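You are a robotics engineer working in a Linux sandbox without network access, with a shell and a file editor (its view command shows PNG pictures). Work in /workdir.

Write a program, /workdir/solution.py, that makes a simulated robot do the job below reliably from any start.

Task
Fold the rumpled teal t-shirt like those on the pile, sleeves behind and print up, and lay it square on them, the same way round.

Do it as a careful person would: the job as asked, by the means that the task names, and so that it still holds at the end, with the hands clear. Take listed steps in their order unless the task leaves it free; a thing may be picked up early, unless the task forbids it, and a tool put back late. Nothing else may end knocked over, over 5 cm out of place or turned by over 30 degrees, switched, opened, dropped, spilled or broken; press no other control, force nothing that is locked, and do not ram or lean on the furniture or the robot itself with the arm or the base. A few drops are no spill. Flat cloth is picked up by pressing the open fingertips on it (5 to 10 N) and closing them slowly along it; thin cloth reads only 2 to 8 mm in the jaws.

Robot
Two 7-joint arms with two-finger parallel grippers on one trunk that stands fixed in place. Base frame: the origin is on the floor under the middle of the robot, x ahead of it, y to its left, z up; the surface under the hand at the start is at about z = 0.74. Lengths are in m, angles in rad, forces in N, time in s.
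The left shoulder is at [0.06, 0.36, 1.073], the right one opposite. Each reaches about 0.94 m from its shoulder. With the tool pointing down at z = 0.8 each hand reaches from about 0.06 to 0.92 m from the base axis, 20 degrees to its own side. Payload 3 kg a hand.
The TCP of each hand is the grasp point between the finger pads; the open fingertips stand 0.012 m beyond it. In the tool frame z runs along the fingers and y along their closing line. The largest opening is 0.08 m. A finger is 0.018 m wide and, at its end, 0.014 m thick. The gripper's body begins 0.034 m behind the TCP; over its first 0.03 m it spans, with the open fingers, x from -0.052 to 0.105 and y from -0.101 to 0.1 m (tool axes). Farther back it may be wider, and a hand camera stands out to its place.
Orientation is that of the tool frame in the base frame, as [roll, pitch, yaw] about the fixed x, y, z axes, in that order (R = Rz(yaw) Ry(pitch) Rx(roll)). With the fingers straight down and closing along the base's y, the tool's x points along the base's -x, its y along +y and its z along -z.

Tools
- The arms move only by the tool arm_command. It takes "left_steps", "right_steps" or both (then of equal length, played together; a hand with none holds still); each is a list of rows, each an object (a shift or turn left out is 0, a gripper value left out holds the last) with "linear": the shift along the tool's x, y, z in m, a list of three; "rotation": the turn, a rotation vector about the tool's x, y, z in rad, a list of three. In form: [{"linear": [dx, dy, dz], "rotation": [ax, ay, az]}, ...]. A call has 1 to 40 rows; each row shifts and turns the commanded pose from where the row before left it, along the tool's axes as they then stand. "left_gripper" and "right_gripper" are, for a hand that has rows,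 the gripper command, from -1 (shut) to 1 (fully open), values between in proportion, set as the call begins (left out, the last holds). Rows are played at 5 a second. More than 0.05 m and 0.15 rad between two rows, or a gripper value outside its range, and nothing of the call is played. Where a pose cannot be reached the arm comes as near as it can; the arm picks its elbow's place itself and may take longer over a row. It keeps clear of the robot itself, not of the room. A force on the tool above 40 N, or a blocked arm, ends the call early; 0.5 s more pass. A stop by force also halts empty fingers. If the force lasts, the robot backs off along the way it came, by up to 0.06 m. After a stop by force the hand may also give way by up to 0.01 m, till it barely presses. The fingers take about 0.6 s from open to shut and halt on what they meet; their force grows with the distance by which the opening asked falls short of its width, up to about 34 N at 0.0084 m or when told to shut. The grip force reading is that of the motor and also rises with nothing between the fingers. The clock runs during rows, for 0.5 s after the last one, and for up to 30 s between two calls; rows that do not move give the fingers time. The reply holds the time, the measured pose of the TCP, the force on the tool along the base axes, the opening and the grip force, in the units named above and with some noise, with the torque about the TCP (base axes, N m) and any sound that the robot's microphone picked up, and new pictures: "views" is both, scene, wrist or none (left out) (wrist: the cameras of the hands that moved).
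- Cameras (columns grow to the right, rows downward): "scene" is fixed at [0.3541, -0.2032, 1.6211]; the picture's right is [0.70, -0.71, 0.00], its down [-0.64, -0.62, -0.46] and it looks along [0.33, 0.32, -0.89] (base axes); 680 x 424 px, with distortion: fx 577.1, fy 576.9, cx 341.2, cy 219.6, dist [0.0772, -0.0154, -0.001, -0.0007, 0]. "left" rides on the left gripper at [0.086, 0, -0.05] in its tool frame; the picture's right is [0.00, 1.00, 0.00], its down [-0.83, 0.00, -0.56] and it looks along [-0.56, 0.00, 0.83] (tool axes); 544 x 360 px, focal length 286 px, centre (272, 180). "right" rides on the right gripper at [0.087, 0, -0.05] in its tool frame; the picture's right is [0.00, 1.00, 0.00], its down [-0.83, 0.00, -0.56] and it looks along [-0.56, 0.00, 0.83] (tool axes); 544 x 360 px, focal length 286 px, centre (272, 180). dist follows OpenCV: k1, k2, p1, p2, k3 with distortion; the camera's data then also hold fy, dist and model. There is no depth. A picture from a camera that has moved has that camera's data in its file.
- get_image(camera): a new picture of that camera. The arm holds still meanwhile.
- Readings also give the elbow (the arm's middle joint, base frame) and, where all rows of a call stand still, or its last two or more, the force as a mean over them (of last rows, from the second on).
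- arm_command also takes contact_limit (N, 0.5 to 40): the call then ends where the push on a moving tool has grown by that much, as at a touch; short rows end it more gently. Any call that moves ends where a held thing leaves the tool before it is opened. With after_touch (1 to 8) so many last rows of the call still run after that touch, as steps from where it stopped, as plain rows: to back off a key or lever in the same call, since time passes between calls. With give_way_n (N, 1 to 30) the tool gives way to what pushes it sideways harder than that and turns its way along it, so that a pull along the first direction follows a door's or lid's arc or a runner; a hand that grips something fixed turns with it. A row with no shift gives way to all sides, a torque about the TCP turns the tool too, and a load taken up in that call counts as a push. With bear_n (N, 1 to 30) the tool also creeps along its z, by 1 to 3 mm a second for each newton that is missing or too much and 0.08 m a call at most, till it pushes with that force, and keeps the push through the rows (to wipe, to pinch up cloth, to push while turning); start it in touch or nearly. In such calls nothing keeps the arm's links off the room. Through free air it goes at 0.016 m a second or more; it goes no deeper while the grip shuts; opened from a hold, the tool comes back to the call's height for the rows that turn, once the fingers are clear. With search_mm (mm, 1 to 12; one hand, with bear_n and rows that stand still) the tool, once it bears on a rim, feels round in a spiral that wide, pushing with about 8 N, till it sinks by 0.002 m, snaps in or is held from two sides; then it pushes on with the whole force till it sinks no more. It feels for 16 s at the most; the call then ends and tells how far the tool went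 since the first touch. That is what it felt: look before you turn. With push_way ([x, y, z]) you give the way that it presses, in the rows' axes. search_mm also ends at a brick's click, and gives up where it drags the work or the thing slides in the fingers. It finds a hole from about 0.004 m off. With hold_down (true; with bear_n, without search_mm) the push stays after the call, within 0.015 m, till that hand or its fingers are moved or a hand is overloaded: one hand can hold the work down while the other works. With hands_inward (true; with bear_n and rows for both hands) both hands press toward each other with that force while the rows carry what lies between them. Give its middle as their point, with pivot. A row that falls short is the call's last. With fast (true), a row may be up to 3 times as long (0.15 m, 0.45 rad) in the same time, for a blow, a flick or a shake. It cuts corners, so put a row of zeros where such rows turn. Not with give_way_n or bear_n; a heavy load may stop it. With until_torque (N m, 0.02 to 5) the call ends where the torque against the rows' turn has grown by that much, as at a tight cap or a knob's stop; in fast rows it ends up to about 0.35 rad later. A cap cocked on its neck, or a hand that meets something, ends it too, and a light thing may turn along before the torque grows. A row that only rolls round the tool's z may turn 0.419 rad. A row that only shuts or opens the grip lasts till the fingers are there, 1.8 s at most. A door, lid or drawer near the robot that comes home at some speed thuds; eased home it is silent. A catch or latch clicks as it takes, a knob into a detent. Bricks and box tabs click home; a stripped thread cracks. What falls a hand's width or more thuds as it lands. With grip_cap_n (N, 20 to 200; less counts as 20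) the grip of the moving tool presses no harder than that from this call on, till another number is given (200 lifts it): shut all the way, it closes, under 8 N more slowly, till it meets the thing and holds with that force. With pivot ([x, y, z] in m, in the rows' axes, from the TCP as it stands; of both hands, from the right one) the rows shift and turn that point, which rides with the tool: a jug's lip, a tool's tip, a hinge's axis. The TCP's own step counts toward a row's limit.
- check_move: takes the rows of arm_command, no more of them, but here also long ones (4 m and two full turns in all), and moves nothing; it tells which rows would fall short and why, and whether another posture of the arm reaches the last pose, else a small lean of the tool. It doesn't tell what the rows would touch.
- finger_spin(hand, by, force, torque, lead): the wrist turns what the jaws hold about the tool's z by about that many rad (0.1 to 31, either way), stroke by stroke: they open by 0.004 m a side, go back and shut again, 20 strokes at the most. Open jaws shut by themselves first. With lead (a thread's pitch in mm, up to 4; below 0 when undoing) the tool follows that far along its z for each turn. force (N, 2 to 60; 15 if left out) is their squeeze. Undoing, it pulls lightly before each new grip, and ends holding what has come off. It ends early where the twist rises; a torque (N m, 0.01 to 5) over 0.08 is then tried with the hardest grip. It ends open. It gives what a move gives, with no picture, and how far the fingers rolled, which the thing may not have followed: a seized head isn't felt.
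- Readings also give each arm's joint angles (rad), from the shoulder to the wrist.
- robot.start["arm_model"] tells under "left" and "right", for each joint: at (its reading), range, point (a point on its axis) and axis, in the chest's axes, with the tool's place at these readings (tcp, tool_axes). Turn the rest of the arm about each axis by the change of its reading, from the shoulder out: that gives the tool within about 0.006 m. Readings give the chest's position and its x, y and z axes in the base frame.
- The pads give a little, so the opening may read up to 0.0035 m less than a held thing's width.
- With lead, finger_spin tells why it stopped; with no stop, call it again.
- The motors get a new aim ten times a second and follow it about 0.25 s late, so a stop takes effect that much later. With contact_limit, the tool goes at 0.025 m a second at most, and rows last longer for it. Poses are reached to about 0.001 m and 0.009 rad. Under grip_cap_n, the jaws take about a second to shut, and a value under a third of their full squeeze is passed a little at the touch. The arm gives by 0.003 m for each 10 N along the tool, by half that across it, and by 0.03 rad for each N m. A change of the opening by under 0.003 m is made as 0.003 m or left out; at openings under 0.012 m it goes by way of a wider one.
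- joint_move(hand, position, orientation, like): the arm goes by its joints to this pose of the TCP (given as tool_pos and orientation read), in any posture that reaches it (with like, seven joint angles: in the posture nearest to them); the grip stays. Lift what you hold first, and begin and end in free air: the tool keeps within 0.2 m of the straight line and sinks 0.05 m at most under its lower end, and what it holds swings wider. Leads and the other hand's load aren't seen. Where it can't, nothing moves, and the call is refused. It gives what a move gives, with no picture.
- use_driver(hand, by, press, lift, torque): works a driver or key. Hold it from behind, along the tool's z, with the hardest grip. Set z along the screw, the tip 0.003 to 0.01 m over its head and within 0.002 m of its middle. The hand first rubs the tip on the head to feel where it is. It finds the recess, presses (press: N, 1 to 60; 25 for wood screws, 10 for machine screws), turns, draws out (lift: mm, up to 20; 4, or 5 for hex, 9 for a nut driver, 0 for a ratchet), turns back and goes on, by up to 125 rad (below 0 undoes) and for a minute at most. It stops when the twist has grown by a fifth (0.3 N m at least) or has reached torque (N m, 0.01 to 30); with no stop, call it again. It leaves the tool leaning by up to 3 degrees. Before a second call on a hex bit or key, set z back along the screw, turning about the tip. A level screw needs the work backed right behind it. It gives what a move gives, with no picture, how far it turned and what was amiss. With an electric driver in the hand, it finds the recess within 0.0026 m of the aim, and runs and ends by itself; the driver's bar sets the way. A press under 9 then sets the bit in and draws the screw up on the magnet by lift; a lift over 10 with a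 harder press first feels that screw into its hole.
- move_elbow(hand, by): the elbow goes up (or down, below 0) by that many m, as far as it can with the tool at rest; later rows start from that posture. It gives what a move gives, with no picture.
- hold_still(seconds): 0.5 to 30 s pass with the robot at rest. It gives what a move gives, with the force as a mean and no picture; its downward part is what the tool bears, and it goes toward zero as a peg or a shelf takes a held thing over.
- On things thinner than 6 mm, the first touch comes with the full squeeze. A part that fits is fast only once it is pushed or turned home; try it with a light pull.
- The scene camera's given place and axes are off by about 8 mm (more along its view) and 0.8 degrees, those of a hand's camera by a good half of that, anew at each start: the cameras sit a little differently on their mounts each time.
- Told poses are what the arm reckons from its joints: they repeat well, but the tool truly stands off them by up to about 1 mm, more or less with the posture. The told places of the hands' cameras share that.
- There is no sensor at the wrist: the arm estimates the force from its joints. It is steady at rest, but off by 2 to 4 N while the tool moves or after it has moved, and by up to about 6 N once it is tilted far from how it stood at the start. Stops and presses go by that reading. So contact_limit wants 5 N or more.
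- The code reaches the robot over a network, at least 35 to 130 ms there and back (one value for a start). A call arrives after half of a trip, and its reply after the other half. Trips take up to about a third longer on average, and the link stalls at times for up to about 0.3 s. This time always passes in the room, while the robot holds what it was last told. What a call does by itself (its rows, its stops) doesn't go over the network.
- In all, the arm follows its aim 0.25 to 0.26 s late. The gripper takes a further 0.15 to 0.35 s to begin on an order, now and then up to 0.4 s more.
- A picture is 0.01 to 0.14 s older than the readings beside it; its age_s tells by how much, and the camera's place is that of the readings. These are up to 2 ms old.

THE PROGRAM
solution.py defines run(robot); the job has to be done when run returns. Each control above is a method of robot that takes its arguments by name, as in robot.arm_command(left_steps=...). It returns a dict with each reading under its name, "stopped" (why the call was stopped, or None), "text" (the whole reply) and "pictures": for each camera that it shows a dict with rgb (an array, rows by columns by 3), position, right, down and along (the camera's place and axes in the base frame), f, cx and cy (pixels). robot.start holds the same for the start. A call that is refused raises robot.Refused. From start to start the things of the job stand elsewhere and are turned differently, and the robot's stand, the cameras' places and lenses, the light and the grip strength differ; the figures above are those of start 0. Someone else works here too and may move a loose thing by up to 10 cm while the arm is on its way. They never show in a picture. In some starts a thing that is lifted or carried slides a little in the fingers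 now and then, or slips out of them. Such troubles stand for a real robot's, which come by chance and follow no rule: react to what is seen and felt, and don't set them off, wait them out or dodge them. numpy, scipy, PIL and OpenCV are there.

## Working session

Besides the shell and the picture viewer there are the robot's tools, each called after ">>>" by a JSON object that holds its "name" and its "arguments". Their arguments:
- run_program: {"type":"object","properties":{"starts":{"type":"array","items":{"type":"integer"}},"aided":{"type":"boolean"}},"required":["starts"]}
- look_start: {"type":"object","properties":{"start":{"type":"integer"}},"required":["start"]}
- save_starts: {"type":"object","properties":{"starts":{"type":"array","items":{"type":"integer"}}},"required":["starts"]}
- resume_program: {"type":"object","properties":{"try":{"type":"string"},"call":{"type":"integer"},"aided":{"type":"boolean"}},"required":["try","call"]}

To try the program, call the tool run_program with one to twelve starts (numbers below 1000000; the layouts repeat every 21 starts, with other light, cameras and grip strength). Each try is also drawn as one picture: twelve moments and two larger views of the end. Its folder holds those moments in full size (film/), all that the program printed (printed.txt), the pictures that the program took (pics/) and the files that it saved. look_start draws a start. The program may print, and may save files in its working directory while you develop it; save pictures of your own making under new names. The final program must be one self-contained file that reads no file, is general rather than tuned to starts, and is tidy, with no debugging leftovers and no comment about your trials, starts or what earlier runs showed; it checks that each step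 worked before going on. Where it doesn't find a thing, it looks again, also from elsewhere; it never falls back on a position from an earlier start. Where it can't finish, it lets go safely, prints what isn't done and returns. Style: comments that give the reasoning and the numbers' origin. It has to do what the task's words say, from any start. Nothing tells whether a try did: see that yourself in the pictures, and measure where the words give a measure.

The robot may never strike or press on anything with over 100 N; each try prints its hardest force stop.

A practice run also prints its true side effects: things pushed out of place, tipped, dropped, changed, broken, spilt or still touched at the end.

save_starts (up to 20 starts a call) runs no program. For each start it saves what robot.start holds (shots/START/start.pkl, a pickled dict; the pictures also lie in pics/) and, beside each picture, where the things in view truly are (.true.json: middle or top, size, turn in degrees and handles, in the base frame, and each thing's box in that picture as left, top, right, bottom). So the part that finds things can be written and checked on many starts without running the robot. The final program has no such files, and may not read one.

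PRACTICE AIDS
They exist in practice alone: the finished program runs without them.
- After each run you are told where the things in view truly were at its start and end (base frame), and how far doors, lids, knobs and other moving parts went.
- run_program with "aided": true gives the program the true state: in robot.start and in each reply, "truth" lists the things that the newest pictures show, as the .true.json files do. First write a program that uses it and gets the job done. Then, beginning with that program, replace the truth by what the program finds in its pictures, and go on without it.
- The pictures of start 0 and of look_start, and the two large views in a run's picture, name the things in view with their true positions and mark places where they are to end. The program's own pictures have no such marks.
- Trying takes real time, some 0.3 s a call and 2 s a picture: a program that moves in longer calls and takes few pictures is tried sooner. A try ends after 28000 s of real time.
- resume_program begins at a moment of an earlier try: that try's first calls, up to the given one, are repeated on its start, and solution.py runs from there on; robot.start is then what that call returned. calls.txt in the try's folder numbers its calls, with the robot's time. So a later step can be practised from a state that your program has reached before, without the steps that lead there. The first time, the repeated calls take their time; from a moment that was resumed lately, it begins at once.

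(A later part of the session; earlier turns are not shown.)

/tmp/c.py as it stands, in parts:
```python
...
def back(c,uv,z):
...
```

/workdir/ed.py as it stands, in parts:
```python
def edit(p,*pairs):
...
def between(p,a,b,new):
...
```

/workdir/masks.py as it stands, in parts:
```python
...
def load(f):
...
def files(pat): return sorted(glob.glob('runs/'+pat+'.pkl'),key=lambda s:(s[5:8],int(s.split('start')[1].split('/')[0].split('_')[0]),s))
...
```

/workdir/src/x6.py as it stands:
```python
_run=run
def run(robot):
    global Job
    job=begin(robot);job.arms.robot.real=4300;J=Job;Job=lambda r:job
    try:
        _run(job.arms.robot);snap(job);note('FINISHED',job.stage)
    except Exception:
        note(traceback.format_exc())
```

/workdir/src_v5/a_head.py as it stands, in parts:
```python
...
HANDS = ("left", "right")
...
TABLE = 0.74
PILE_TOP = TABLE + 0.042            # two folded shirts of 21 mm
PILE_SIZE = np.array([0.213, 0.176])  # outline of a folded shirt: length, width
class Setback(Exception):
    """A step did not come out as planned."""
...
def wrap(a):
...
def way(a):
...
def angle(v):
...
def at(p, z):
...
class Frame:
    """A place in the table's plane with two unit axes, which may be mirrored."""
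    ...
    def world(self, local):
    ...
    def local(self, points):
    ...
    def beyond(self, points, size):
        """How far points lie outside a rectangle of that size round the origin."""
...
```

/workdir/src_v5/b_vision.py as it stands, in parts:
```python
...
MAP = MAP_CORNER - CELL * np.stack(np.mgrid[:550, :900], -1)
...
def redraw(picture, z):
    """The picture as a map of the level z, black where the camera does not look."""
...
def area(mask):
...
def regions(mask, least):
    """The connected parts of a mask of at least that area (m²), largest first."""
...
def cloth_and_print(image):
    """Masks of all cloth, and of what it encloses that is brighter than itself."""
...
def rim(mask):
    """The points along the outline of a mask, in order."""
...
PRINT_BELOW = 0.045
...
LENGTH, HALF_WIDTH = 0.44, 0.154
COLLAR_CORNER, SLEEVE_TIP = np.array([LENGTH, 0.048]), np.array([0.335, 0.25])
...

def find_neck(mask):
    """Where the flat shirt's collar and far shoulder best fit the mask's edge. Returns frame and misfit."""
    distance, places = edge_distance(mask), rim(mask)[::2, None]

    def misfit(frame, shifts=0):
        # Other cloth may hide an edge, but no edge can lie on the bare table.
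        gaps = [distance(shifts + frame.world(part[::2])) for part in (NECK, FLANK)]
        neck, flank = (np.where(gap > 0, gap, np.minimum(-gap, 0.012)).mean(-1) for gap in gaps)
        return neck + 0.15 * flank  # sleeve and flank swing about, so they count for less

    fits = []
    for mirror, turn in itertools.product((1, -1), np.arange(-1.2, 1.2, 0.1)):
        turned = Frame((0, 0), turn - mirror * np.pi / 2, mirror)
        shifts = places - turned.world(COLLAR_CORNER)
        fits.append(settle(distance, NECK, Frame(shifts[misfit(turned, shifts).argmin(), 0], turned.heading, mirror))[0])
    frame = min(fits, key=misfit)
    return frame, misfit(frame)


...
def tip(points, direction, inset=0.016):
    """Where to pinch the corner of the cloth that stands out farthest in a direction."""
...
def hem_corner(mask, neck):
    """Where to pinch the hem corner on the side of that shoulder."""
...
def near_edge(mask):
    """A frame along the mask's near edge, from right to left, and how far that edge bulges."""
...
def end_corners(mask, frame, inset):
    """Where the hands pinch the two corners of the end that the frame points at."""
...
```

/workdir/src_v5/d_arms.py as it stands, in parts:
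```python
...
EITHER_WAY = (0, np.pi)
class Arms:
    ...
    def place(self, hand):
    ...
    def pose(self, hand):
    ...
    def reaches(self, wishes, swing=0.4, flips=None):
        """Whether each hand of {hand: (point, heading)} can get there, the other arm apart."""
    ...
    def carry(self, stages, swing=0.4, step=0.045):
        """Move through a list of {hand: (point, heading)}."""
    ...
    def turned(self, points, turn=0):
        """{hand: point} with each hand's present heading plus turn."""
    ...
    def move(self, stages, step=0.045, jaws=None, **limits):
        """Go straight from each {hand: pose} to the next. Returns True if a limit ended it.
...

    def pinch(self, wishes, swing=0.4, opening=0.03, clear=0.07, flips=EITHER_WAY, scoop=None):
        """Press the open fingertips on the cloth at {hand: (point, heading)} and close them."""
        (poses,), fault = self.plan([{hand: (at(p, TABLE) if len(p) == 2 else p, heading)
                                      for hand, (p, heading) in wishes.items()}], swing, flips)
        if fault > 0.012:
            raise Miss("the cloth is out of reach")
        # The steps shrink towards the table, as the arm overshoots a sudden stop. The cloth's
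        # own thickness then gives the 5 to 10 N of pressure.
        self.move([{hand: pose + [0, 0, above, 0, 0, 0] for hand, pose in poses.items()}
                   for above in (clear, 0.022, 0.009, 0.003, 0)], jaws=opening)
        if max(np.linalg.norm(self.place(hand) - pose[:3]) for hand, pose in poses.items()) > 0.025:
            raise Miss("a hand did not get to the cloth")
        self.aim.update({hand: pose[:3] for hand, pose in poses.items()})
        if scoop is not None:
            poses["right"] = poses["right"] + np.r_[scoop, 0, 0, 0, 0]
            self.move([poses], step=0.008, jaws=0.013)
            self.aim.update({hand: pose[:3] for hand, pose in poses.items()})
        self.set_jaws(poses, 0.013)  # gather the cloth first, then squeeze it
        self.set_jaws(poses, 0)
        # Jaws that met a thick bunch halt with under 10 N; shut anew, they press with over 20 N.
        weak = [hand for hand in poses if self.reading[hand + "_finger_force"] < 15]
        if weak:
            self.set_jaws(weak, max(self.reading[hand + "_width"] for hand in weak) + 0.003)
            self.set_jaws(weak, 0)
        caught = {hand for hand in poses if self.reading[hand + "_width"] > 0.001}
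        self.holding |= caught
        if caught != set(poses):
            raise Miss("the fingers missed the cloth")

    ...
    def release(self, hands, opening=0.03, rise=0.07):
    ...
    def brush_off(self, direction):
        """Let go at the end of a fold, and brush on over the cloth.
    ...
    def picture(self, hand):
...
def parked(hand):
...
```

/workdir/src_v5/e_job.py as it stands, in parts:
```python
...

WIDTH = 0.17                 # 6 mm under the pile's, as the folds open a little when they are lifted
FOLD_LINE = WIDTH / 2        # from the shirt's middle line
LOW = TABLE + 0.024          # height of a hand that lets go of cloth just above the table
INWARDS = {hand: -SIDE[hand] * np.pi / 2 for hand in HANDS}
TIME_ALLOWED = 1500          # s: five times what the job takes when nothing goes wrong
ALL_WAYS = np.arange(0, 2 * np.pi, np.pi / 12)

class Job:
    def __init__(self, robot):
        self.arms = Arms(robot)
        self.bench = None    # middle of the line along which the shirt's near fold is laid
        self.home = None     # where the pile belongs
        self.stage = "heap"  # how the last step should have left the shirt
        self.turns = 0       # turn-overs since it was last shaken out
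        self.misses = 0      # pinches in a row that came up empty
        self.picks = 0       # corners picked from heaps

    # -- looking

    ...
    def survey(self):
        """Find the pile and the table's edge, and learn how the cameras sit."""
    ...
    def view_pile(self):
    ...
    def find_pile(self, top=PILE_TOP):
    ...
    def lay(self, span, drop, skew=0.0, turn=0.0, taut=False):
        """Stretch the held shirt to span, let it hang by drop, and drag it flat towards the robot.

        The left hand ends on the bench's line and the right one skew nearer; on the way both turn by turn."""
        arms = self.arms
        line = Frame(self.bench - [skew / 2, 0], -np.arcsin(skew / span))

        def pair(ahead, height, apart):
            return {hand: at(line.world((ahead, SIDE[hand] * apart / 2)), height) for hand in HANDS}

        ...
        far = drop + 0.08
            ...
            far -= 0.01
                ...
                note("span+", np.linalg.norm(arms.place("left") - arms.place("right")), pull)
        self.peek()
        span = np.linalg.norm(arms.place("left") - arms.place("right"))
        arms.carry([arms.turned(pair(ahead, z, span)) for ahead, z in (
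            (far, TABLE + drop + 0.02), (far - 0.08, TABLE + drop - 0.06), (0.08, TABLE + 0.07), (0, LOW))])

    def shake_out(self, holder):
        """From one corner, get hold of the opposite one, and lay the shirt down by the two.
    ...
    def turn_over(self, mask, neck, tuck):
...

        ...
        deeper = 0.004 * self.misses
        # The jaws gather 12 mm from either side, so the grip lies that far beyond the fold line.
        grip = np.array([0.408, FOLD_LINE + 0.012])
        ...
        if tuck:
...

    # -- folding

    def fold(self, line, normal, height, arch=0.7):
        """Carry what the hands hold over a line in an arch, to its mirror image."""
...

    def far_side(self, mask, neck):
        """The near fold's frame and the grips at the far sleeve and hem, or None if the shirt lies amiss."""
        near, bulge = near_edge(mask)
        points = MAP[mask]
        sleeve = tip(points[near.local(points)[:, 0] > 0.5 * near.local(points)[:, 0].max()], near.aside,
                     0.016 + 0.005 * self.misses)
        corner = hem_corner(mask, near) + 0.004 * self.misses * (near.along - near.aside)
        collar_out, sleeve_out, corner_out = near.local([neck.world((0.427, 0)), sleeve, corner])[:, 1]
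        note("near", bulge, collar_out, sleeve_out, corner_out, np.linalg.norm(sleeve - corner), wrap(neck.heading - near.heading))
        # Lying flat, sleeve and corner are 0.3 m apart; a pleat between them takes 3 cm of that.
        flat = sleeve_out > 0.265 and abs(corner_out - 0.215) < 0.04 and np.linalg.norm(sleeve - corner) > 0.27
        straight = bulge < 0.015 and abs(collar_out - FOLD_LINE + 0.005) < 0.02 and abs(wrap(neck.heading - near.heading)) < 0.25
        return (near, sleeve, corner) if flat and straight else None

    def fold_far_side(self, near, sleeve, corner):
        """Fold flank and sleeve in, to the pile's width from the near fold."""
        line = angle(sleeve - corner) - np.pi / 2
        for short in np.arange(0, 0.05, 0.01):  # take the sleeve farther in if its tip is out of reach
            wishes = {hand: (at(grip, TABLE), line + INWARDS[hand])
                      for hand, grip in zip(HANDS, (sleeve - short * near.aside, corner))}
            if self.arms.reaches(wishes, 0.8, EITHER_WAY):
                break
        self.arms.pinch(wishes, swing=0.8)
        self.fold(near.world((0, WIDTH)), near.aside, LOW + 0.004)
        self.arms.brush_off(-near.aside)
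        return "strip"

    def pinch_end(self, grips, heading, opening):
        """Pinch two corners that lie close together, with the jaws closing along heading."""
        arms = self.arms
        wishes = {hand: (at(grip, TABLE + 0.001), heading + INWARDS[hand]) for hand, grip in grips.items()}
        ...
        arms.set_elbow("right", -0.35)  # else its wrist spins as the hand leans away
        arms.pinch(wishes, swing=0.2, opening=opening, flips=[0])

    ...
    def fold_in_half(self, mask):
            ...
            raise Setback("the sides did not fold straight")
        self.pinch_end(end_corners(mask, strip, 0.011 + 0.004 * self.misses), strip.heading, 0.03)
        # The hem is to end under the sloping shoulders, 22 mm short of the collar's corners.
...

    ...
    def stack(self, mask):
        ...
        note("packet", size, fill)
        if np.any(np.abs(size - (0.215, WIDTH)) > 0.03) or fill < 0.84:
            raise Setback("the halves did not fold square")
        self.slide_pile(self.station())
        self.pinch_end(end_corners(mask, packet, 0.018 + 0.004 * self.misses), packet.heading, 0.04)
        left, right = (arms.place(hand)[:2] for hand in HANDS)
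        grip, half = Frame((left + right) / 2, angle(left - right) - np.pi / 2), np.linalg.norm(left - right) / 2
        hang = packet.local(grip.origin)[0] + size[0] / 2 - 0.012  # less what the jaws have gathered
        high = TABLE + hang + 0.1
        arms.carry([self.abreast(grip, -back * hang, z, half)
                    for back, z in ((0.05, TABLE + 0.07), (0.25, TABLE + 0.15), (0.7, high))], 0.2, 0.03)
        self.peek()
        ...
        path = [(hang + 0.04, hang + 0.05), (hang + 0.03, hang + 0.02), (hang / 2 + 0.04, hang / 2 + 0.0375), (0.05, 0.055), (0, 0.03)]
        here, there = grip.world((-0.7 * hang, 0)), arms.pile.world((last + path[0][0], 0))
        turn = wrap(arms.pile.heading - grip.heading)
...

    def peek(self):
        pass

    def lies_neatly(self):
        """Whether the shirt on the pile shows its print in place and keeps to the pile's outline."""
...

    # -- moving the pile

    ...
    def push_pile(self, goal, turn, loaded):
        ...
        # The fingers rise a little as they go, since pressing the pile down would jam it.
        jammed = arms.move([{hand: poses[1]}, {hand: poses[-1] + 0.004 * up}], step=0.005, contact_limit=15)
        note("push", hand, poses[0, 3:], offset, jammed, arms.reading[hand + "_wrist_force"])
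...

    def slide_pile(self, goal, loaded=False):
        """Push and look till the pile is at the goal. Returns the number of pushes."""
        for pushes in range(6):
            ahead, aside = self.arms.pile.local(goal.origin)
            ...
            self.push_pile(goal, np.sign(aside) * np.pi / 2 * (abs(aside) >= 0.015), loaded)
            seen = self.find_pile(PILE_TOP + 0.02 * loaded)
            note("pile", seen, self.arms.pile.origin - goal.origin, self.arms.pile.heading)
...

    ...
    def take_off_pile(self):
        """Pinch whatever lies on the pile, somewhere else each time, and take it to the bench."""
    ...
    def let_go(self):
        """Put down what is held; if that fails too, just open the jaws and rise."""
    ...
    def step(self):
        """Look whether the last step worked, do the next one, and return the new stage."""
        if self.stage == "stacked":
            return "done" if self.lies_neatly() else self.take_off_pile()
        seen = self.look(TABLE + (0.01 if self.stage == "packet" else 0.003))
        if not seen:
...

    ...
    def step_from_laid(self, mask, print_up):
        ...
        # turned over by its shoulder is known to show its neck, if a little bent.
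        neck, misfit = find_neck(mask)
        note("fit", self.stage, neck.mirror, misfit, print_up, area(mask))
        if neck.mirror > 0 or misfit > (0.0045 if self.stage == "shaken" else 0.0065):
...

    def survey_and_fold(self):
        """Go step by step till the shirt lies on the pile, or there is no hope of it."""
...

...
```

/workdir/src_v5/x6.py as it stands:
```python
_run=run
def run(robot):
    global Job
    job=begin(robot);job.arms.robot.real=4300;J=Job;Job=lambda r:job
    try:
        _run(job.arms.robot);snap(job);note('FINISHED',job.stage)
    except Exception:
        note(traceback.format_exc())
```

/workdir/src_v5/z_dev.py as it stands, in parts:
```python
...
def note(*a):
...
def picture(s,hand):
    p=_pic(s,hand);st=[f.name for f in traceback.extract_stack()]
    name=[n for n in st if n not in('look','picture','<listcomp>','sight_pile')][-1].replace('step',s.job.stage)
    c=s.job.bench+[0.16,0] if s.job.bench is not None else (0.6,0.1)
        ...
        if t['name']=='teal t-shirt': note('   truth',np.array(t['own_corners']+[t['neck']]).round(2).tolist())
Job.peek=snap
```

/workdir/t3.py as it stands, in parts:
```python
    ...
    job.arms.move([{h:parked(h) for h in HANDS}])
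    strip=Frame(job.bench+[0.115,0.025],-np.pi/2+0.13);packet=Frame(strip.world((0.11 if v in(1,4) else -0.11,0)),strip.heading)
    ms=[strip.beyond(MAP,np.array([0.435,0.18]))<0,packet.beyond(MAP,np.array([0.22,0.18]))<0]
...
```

```bash
cd /workdir; cat ed.py; cat src/mk.sh; cat > e7.py <<'E'
from ed import *
J='src/e_job.py';A='src/d_arms.py';V='src/b_vision.py'
import re
s=open(J).read()
s=re.sub(r'\n *note\(.*','',s)
s=s.replace('        self.peek()\n','').replace('    def peek(self):\n        pass\n\n','')
open(J,'w').write(s)
edit(J,
('''TIME_ALLOWED = 1500          # s: five times what the job takes when nothing goes wrong
''','''TIME_ALLOWED = 2200          # s: six times what the job takes when nothing goes wrong
REFOLD_UNTIL = 1300          # s: a fresh start later than this might not get finished
'''),
('''WIDTH = 0.17                 # 6 mm under the pile's, as the folds open a little when they are lifted
FOLD_LINE = WIDTH / 2        # from the shirt's middle line
''','''# The folds' distances from the shirt's middle line. Together they are 8 mm narrower than the pile,
# as they open when the shirt is lifted; the near one, which lies inside, opens the most.
NEAR_FOLD, FAR_FOLD = 0.078, 0.09
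WIDTH = NEAR_FOLD + FAR_FOLD
'''),
('''        self.picks = 0       # corners picked from heaps
''','''        self.picks = 0       # corners picked from heaps
        self.refolds = 0     # times it was taken off the pile for not being neat
'''),
('''        span = np.linalg.norm(arms.place("left") - arms.place("right"))
        arms.carry([arms.turned(pair(ahead, z, span)) for ahead, z in (
            (far, TABLE + drop + 0.02), (far - 0.08, TABLE + drop - 0.06), (0.08, TABLE + 0.07), (0, LOW))])
''','''        span = np.linalg.norm(arms.place("left") - arms.place("right"))
        arms.carry([arms.turned(pair(ahead, z, span)) for ahead, z in (
            (far, TABLE + drop + 0.02), (far - 0.08, TABLE + drop - 0.06), (0.08, TABLE + 0.07), (0, LOW))])
        return span
'''),
('''        The left hand ends on the bench's line and the right one skew nearer; on the way both turn by turn."""''',
'''        The left hand ends on the bench's line and the right one skew nearer; on the way both turn
        by turn. Returns how far apart the cloth let the hands go."""'''),
)
between(J,'        # The jaws gather 12 mm from either side','    # -- folding','''        # The jaws gather 15 mm from either side, so the grip lies that far beyond the fold.
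        grip = np.array([0.408, NEAR_FOLD + 0.015])
        top, corner = neck.world(grip - [deeper, 0]), hem_corner(mask, neck)
        side = Frame(corner, angle(top - corner) - np.pi / 2)  # points outwards, with the shoulder to its left
        span = np.linalg.norm(grip - (0.011, HALF_WIDTH - 0.011))
        if self.stage == "shaken":  # the corner is folded to a point, which is taken whole
            hem, opening = (side.world((0, deeper)), side.heading + INWARDS["right"]), 0.04
        else:  # straddle the corner: held by one layer only, front and back would slide on each other
            hem, opening = (side.world((0.001 - deeper, deeper - 0.001)), side.heading - np.pi / 4), 0.055
            span -= 0.008
        arms.pinch({"left": (top, angle(-neck.along - 0.37 * neck.aside)), "right": hem},
                   opening={"left": 0.03, "right": opening})
        # Of the flap at the hem, 44 mm are in the jaws, hang from them or go round the fold.
        reached = self.lay(span, grip[1] + SLEEVE_TIP[1] - 0.014, tuck * (HALF_WIDTH - NEAR_FOLD - 0.044),
                           -side.heading, taut=True)
        tuck = tuck and reached > span - 0.025  # if it is shorter, the hand holds a crease and not the corner
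        if tuck:
            self.fold(arms.place("left")[:2], way(0), LOW)
        arms.release(HANDS)
        self.turns += 1
        return "tucked" if tuck else "turned"

''')
between(J,'    def far_side(self, mask, neck):','    def pinch_end(','''    def far_side(self, mask, neck):
        """The line for the far fold and the grips at the far sleeve and hem, or None if the shirt lies amiss."""
        near, bulge = near_edge(mask)
        points = MAP[mask]
        sleeve = tip(points[near.local(points)[:, 0] > 0.5 * near.local(points)[:, 0].max()], near.aside,
                     0.016 + 0.005 * self.misses)
        corner = hem_corner(mask, near) + 0.004 * self.misses * (near.along - near.aside)
        collar_out, sleeve_out, corner_out = near.local([neck.world((0.427, 0)), sleeve, corner])[:, 1]
        # Lying flat, sleeve and corner are 0.3 m apart; a pleat between them takes 3 cm of that.
        flat = sleeve_out > 0.265 and abs(corner_out - 0.22) < 0.035 and np.linalg.norm(sleeve - corner) > 0.27
        straight = bulge < 0.015 and abs(collar_out - NEAR_FOLD) < 0.02 and abs(wrap(neck.heading - near.heading)) < 0.25
        # At the shoulder the fold goes by the collar, to get that into the middle; the stiff seam
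        # there rounds off 4 mm. At the hem it is as much narrower, so that the hem stays hidden.
        hem, top = near.world([(0, WIDTH - 0.004), (0.42, collar_out + FAR_FOLD + 0.004)])
        return (Frame(hem, angle(top - hem), -1), sleeve, corner) if flat and straight else None

    def fold_far_side(self, line, sleeve, corner):
        """Fold the far flank and its sleeve in."""
        outwards = angle(sleeve - corner) - np.pi / 2
        for short in np.arange(0, 0.05, 0.01):  # take the sleeve farther in if its tip is out of reach
            wishes = {hand: (at(grip, TABLE), outwards + INWARDS[hand])
                      for hand, grip in zip(HANDS, (sleeve - short * line.aside, corner))}
            if self.arms.reaches(wishes, 0.8, EITHER_WAY):
                break
        self.arms.pinch(wishes, swing=0.8)
        self.fold(line.origin, line.aside, LOW + 0.004)
        self.arms.brush_off(-line.aside)
        return "strip"

''')
edit(J,
('def pinch_end(self, grips, heading, opening):','def pinch_end(self, grips, heading, **jaws):'),
('arms.pinch(wishes, swing=0.2, opening=opening, flips=[0])','arms.pinch(wishes, swing=0.2, flips=[0], **jaws)'),
('strip.heading, 0.03)','strip.heading)'),
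('''        if np.any(np.abs(size - (0.215, WIDTH)) > 0.03) or fill < 0.84:''','''        if np.any(np.abs(size - (0.215, WIDTH + 0.005)) > 0.03) or fill < 0.8:'''),
('''        self.pinch_end(end_corners(mask, packet, 0.018 + 0.004 * self.misses), packet.heading, 0.04)
''','''        # All layers together read 6 to 8 mm; held by half of them, the shirt would hang askew.
        self.pinch_end(end_corners(mask, packet, 0.018 + 0.003 * self.misses), packet.heading, opening=0.04, least=0.0045)
'''),
('''        grip, half = Frame((left + right) / 2, angle(left - right) - np.pi / 2), np.linalg.norm(left - right) / 2
''','''        grip = Frame((left + right) / 2, angle(left - right) - np.pi / 2)
        half = np.linalg.norm(left - right) / 2 + 0.003  # a little taut, so that it hangs flat
'''),
('''(0.25, TABLE + 0.15), (0.7, high))''','''(0.15, TABLE + 0.15), (0.2, high))'''),
('grip.world((-0.7 * hang, 0))','grip.world((-0.2 * hang, 0))'),
)
between(J,'    def lies_neatly(self):','    # -- moving the pile','''    def untidiness(self):
        """Look at the shirt on the pile. Returns its worst fault, as a share of what is allowed."""
        self.view_pile()
        return untidiness(self.arms.picture("right"), self.arms.pile)

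''')
edit(J,
('for pushes in range(6):','for pushes in range(8):'),
('''            seen = self.find_pile(PILE_TOP + 0.02 * loaded)''','''            self.find_pile(PILE_TOP + 0.02 * loaded)'''),
('jammed = arms.move([{hand: poses[1]}','arms.move([{hand: poses[1]}'),
('''            return "done" if self.lies_neatly() else self.take_off_pile()
''','''            return self.step_from_stacked()
'''),
('''        neck, misfit = find_neck(mask)
''','''        neck, misfit = find_neck(mask, (1, -1) if self.stage == "shaken" else (-1,))
'''),
)
s=open(J).read();i=s.index('    def survey_and_fold(self):')
s=s[:i]+'''    def step_from_stacked(self):
        """Fold the shirt anew if it is not neat; else push the pile back, and see that it has ridden along."""
        fault = self.untidiness()
        # The measures are good to about a tenth, and a doubtful result is worth more as time runs on.
        allowed = 1 + 0.1 * self.refolds if self.arms.reading["time_s"] < REFOLD_UNTIL else 3
        if fault <= allowed and self.slide_pile(self.home, loaded=True):
            # Under the shirt the pile's place is known less well.
            fault, allowed = max(fault, self.untidiness() - 0.5), allowed
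        if fault > allowed:
            print("Folding anew, as the shirt does not lie neatly.")
            self.refolds += 1
            return self.take_off_pile()
        if fault > 1.2:
            print("Not done: the shirt is on the pile, but not as neat as the others.")
        return "done"

    def survey_and_fold(self):
        """Go step by step till the shirt lies on the pile, or there is no hope of it."""
        self.survey()
        setbacks = 0
        while self.stage != "done":
            if setbacks >= 8 or self.arms.reading["time_s"] > TIME_ALLOWED and self.stage in ("heap", "shaken"):
                raise Setback("the shirt could not be folded and laid on the pile")
            try:
                self.stage, self.misses, setbacks = self.step(), 0, 0
            except Setback as setback:
                print(f"Trying again, as {setback}.")
                self.misses, setbacks = self.misses + 1, setbacks + 1
                if self.stage != "stacked" and (not isinstance(setback, Miss) or self.misses > 2):
                    self.stage, self.misses = "heap", 0
                self.let_go()

    def restore_pile(self):
        """If the job was given up, the pile may still have to go back."""
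        if self.home and self.stage != "done":
            self.slide_pile(self.home, loaded=True)

    def withdraw(self):
        self.arms.move([{hand: parked(hand) for hand in HANDS}], jaws=0.08)


def run(robot):
    job = Job(robot)
    for part in (job.survey_and_fold, job.restore_pile, job.withdraw):
        try:
            part()
        except (Setback, robot.Refused) as reason:
            print(f"Not done: {reason}.")
            job.let_go()
'''
s=s.replace('fault, allowed = max(fault, self.untidiness() - 0.5), allowed','fault = max(fault, self.untidiness() - 0.5)')
open(J,'w').write(s)
edit(A,
('''clear=0.07, flips=EITHER_WAY, scoop=None):
        """Press the open fingertips on the cloth at {hand: (point, heading)} and close them."""''','''clear=0.07, flips=EITHER_WAY, least=0.001):
        """Press the open fingertips on the cloth at {hand: (point, heading)} and close them.

        It is a miss unless all jaws then read more than least."""'''),
('''        if scoop is not None:
            poses["right"] = poses["right"] + np.r_[scoop, 0, 0, 0, 0]
            self.move([poses], step=0.008, jaws=0.013)
            self.aim.update({hand: pose[:3] for hand, pose in poses.items()})
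''',''),
('self.reading[hand + "_width"] > 0.001}','self.reading[hand + "_width"] > least}'),
)
edit(V,
('''def find_neck(mask):
    """Where the flat shirt's collar and far shoulder best fit the mask's edge. Returns frame and misfit."""''',
'''def find_neck(mask, mirrors):
    """Where the flat shirt's collar and far shoulder best fit the mask's edge. Returns frame and misfit.

    The frame's mirror is -1 with the collar to the left, and 1 with it to the right."""'''),
('itertools.product((1, -1), np.arange(-1.2','itertools.product(mirrors, np.arange(-1.2'),
)
s=open(V).read().rstrip('\n')+'''


def untidiness(picture, pile):
    """The worst fault of the shirt on the pile, as a share of what is allowed."""
    cloth, ink = cloth_and_print(redraw(picture, PILE_TOP + 0.012))
    top = next((part for part in regions(cloth, 0.004) if pile.beyond(MAP[part], PILE_SIZE).min() < -0.05), None)
    if top is None or not 0.0025 < area(ink & top) < 0.006:  # the whole print covers 0.004 m²
        return np.inf
    outline = pile.local(rim(top))
    size, middle = np.ptp(outline, axis=0), (outline.min(0) + outline.max(0)) / 2
    along, aside = (outline - middle).T
    sticks_out = max(out.max() - np.median(out[(out > 0) & (np.abs(other) < straight)])
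                     for out, other, straight in ((aside, along, 0.085), (-aside, along, 0.085), (-along, aside, 0.06)))
    # The collar's corners stand out farthest, about 0.1 m apart.
    first = aside[along.argmax()]
    second = aside[np.where(np.abs(np.abs(aside - first) - 0.1) < 0.02, along, -1).argmax()]
    print_off = pile.local(MAP[ink & top].mean(0)) - middle + (PRINT_BELOW - 0.012, 0)
    # Size and edges may be 25 mm off, and the pile's rounded sides reach 6 mm beyond the outline that
    # shows from above. A shirt of the pile fills 0.92 of its rectangle, one that is askew under 0.84.
    faults = [(size - PILE_SIZE).max() / 0.034, pile.beyond(rim(top), PILE_SIZE).max() / 0.027, sticks_out / 0.015,
              (1 - area(top) / size.prod()) / 0.16, abs(first + second) / 2 / 0.025, np.abs(print_off).max() / 0.025]
    return max(faults)


'''
open(V,'w').write(s)
E
python3 e7.py; grep -n "FOLD_LINE\|note\|peek\|os\.\|variant" src/[a-e]_*.py
```

```text
def edit(p,*pairs):
    p='/workdir/src/'+p;s=open(p).read()
    for a,b in pairs:
        assert s.count(a)==1,(s.count(a),a)
        s=s.replace(a,b)
    open(p,'w').write(s)
def between(p,a,b,new):
    p='/workdir/src/'+p;s=open(p).read();i=s.index(a);j=s.index(b,i) if b else len(s)
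    open(p,'w').write(s[:i]+new+s[j:])
#!/bin/bash
cd /workdir/src; cat a_head.py b_vision.py c_arm.py d_arms.py e_job.py "$@" > ../solution.py
src/e_job.py:8:FOLD_LINE = WIDTH / 2        # from the shirt's middle line
src/e_job.py:257:        grip = np.array([0.408, FOLD_LINE + 0.012])
src/e_job.py:262:        variant = (int(os.getcwd().split('start')[1]) + (self.turns > 2)) % 3
src/e_job.py:265:        elif variant:
src/e_job.py:274:        self.lay(span, grip[1] + SLEEVE_TIP[1] - 0.014, tuck * (HALF_WIDTH - FOLD_LINE - 0.025), -side.heading, taut=True)
src/e_job.py:303:        straight = bulge < 0.015 and abs(collar_out - FOLD_LINE + 0.005) < 0.02 and abs(wrap(neck.heading - near.heading)) < 0.25Traceback (most recent call last):
  File "/workdir/e7.py", line 8, in <module>
    edit(J,
    ~~~~^^^
    ('''TIME_ALLOWED = 1500          # s: five times what the job takes when nothing goes wrong
    ^^^^^^^^^^^^^^^^^^^^^^^^^^^^^^^^^^^^^^^^^^^^^^^^^^^^^^^^^^^^^^^^^^^^^^^^^^^^^^^^^^^^^^^^^^^
    ...<24 lines>...
            by turn. Returns how far apart the cloth let the hands go."""'''),
            ^^^^^^^^^^^^^^^^^^^^^^^^^^^^^^^^^^^^^^^^^^^^^^^^^^^^^^^^^^^^^^^^^^
    )
    ^
  File "/workdir/ed.py", line 2, in edit
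    p='/workdir/src/'+p;s=open(p).read()
                          ~~~~^^^
FileNotFoundError: [Errno 2] No such file or directory: '/workdir/src/src/e_job.py'
```

```bash
cd /workdir; sed -i "s#^J='src/e_job.py';A='src/d_arms.py';V='src/b_vision.py'#J='e_job.py';A='d_arms.py';V='b_vision.py';import os;os.chdir('/workdir/src')#" e7.py; PYTHONPATH=/workdir python3 e7.py; grep -n "FOLD_LINE\|note\|peek\|os\.\|variant" src/[a-e]_*.py; cat >> src/z_dev.py <<'E'
def spy(name,f,show):
    def g(*a,**k):
        r=f(*a,**k);note(name,*show(r,a));return r
    return g
find_neck=spy('fit',find_neck,lambda r,a:(r[0].mirror,r[1],r[0].origin,r[0].heading))
rectangle=spy('rect',rectangle,lambda r,a:r[1:])
untidiness=spy('neat',untidiness,lambda r,a:(r,))
Job.far_side=spy('near',Job.far_side,lambda r,a:(r is not None,near_edge(a[1])[1],near_edge(a[1])[0].local([a[2].world((0.427,0)),hem_corner(a[1],near_edge(a[1])[0])])[:,1],wrap(a[2].heading-near_edge(a[1])[0].heading)))
Job.lay=spy('span',Job.lay,lambda r,a:(a[1],r))
Job.push_pile=spy('push',Job.push_pile,lambda r,a:(a[3],a[0].arms.pile.origin-a[1].origin))
Job.find_pile=spy('pile',Job.find_pile,lambda r,a:(r,a[0].arms.pile.origin,a[0].arms.pile.heading))
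Job.choose_bench=spy('edge',Job.choose_bench,lambda r,a:(a[0].arms.edge,a[0].bench,a[0].home.origin,a[0].home.heading))
Job.shake_again=spy('again',Job.shake_again,lambda r,a:())
_step2=Job.step
def step(s):
    try: r=_step2(s);note('STAGE',r);return r
    except Setback as e: note('SETBACK',s.stage,e);raise
Job.step=step
E
sed -i 's/^Job.peek=snap$//' src/z_dev.py; sed -i "s/'sight_pile')\]/'sight_pile','g','untidiness')]/" src/z_dev.py; grep -n "name=" src/z_dev.py; sed -i 's/real=4300/real=4600/' src/x6.py; (cd src; ./mk.sh z_dev.py x6.py); python3 - <<'E'
from masks import *
for f in files('02[12]_*/*lies_neatly_r'):
    D=pickle.load(open(f,'rb'));print(f[5:-18],'%.2f'%untidiness(D['pic'],Frame(*D['pile'])))
for k in ('022_start36/193','022_start36/229'):
    D,mask,ink=load(files(k+'*')[0]);n,m=find_neck(mask,(-1,));print(k,n.origin,n.heading,m)
E
```

```text
11:            s.n+=1;note(s.n,'t=%.1f'%L.get('time_s',0),name,*([k['hand'],np.round(k['like'],2),np.array(L[k['hand']+'_joint angles']),np.array(L[k['hand']+'_tool_pos'])-k['position'],L['stopped']] if name=='joint_move' else []));return L
15:        who=[f.name for f in traceback.extract_stack() if f.name not in('arm_command','command','move','run','<module>','mv','pinch') or f.name=='pinch' and f.lineno<800][-2:]
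24:    name=[n for n in st if n not in('look','picture','<listcomp>','sight_pile','g','untidiness')][-1].replace('step',s.job.stage)
021_start22/168 0.80
021_start23/216 0.75
021_start23/223 0.78
021_start25/332 0.83
021_start25/345 1.03
021_start27/138 1.08
021_start27/145 1.08
021_start28/293 0.89
021_start28/305 0.90
021_start29/148 0.93
021_start37/308 1.19
022_start21/205 1.20
022_start21/222 1.21
022_start24/159 0.84
022_start24/166 0.81
022_start26/146 2.13
022_start26/153 2.15
022_start30/130 0.86
022_start30/137 0.85
022_start32/187 1.51
022_start33/158 1.11
022_start37/176 1.13
022_start37/193 0.99
022_start36/193 [ 0.56449163 -0.08968086] 1.791829978468611 0.0055831317
022_start36/229 [ 0.5676273 -0.1025136] 1.8192336370798792 0.0069076205
```

```bash
cd /workdir; ls; wc -l src/*.py; cat src/mk.sh; cat src/x6.py; cat src/z_dev.py
```

```text
chk.py
crop.py
dev
e1.py
e2.py
e7.py
ed.py
ev.py
ev2.py
ev3.py
ev4.py
ev5.py
ev6.py
fake.py
kfake.py
kin.py
laid.pkl
last.sh
lg.sh
low.py
low2.py
m.png
m1.png
m_o.png
m_scene.png
masks.py
miss.py
mont.py
neat.py
o1.txt
pics
pics.py
pk.py
plt.py
roll.py
runs
seq.py
sh.py
shots
show.py
solution.py
sp.py
src
src_v1
src_v2
src_v3
src_v4
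src_v5
start0
t1.py
t10.py
t11.py
t12.py
t13.py
t14.py
t15.py
t16.py
t17.py
t2.py
t3.py
t4.py
t5.py
t6.py
t7.py
t8.py
t9.py
tools.py
wid.py
   73 src/a_head.py
  219 src/b_vision.py
  117 src/c_arm.py
  246 src/d_arms.py
  575 src/e_job.py
   44 src/x1.py
   57 src/x2.py
   32 src/x3.py
   32 src/x4.py
   15 src/x5.py
    8 src/x6.py
   36 src/x7.py
   43 src/x8.py
   66 src/z_dev.py
 1563 total
#!/bin/bash
cd /workdir/src; cat a_head.py b_vision.py c_arm.py d_arms.py e_job.py "$@" > ../solution.py
_run=run
def run(robot):
    global Job
    job=begin(robot);job.arms.robot.real=4600;J=Job;Job=lambda r:job
    try:
        _run(job.arms.robot);snap(job);note('FINISHED',job.stage)
    except Exception:
        note(traceback.format_exc())
import pickle,time,os,sys,traceback
np.set_printoptions(precision=3,suppress=True,linewidth=220)
def note(*a):
    with open('log.txt','a') as f: print(*[round(float(x),4) if isinstance(x,(float,np.floating)) else x for x in a],file=f)
class Tap:
    def __init__(s,r): s.r=r;s.start=r.start;s.n=0;s.Refused=r.Refused;s.truth=None;s.t=0;s.cap=400;s.t0=time.time();s.real=1e9;s.rec=[]
    def __getattr__(s,name):
        def f(**k):
            try: L=getattr(s.r,name)(**k)
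            except s.Refused as e: note('REFUSED',name,e);raise
            s.n+=1;note(s.n,'t=%.1f'%L.get('time_s',0),name,*([k['hand'],np.round(k['like'],2),np.array(L[k['hand']+'_joint angles']),np.array(L[k['hand']+'_tool_pos'])-k['position'],L['stopped']] if name=='joint_move' else []));return L
        return f
    def arm_command(s,**k):
        t=time.time();L=s.r.arm_command(**k);s.n+=1;s.t=L['time_s']
        who=[f.name for f in traceback.extract_stack() if f.name not in('arm_command','command','move','run','<module>','mv','pinch') or f.name=='pinch' and f.lineno<800][-2:]
        note(s.n,'t=%.1f'%L['time_s'],'/'.join(who),*[x for h in HANDS if h+'_steps' in k for x in (h[0].upper(),np.array(L[h+'_tool_pos']),'w%.1f'%(1000*L[h+'_width']),'g%.0f'%L[h+'_finger_force'],'fz%.0f'%L[h+'_wrist_force'][2])],(L['stopped'] or '')[:110],*[x[x.find('(row'):] for x in L['text'].split('\n') if 'out of reach' in x],'r%.0f'%(time.time()-t))
        with open('arms.pkl','ab') as f: pickle.dump((s.n,who,{k:v for k,v in L.items() if k not in('pictures','truth')}),f)
        return L
    def get_image(s,**k):
        L=s.r.get_image(**k);s.n+=1;s.truth=L.get('truth');return L
_pic=Arms.picture
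def picture(s,hand):
    p=_pic(s,hand);st=[f.name for f in traceback.extract_stack()]
    name=[n for n in st if n not in('look','picture','<listcomp>','sight_pile','g','untidiness')][-1].replace('step',s.job.stage)
    c=s.job.bench+[0.16,0] if s.job.bench is not None else (0.6,0.1)
    if hand=='right' and 'pinch_lowest' not in st and s.pile: c=s.pile.origin
    s.file='%03d_%s_%s.pkl'%(s.robot.n,name,hand[0]);s.D={'pic':p,'truth':s.robot.truth,'centre':c,'marks':[],'pile':s.pile and (s.pile.origin,s.pile.heading)}
    pickle.dump(s.D,open(s.file,'wb'));return p
Arms.picture=picture
_pinch=Arms.pinch
def pinch(s,wishes,*a,**k):
    if hasattr(s,'D'): s.D['marks']+=[w[0] for w in wishes.values()];pickle.dump(s.D,open(s.file,'wb'))
    try: return _pinch(s,wishes,*a,**k)
    finally: note('   pose',*[s.pose(h)[3:] for h in wishes])
Arms.pinch=pinch
_step=Job.step
def step(s):
    r=s.arms.robot
    if time.time()-r.t0>r.real+{'heap':0,'shaken':0,'turned':300,'tucked':600}.get(s.stage,1500): raise RuntimeError('cap')
    return _step(s)
Job.step=step
def begin(robot):
    job=Job(Tap(robot));job.arms.job=job.arms.robot.job=job;note(os.getcwd());return job
def snap(job):
    r=job.arms.robot;r.get_image(camera='scene')
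    for t in r.truth or []:
        if t['name']=='teal t-shirt': note('   truth',np.array(t['own_corners']+[t['neck']]).round(2).tolist())

def spy(name,f,show):
    def g(*a,**k):
        r=f(*a,**k);note(name,*show(r,a));return r
    return g
find_neck=spy('fit',find_neck,lambda r,a:(r[0].mirror,r[1],r[0].origin,r[0].heading))
rectangle=spy('rect',rectangle,lambda r,a:r[1:])
untidiness=spy('neat',untidiness,lambda r,a:(r,))
Job.far_side=spy('near',Job.far_side,lambda r,a:(r is not None,near_edge(a[1])[1],near_edge(a[1])[0].local([a[2].world((0.427,0)),hem_corner(a[1],near_edge(a[1])[0])])[:,1],wrap(a[2].heading-near_edge(a[1])[0].heading)))
Job.lay=spy('span',Job.lay,lambda r,a:(a[1],r))
Job.push_pile=spy('push',Job.push_pile,lambda r,a:(a[3],a[0].arms.pile.origin-a[1].origin))
Job.find_pile=spy('pile',Job.find_pile,lambda r,a:(r,a[0].arms.pile.origin,a[0].arms.pile.heading))
Job.choose_bench=spy('edge',Job.choose_bench,lambda r,a:(a[0].arms.edge,a[0].bench,a[0].home.origin,a[0].home.heading))
Job.shake_again=spy('again',Job.shake_again,lambda r,a:())
_step2=Job.step
def step(s):
    try: r=_step2(s);note('STAGE',r);return r
    except Setback as e: note('SETBACK',s.stage,e);raise
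Job.step=step
```

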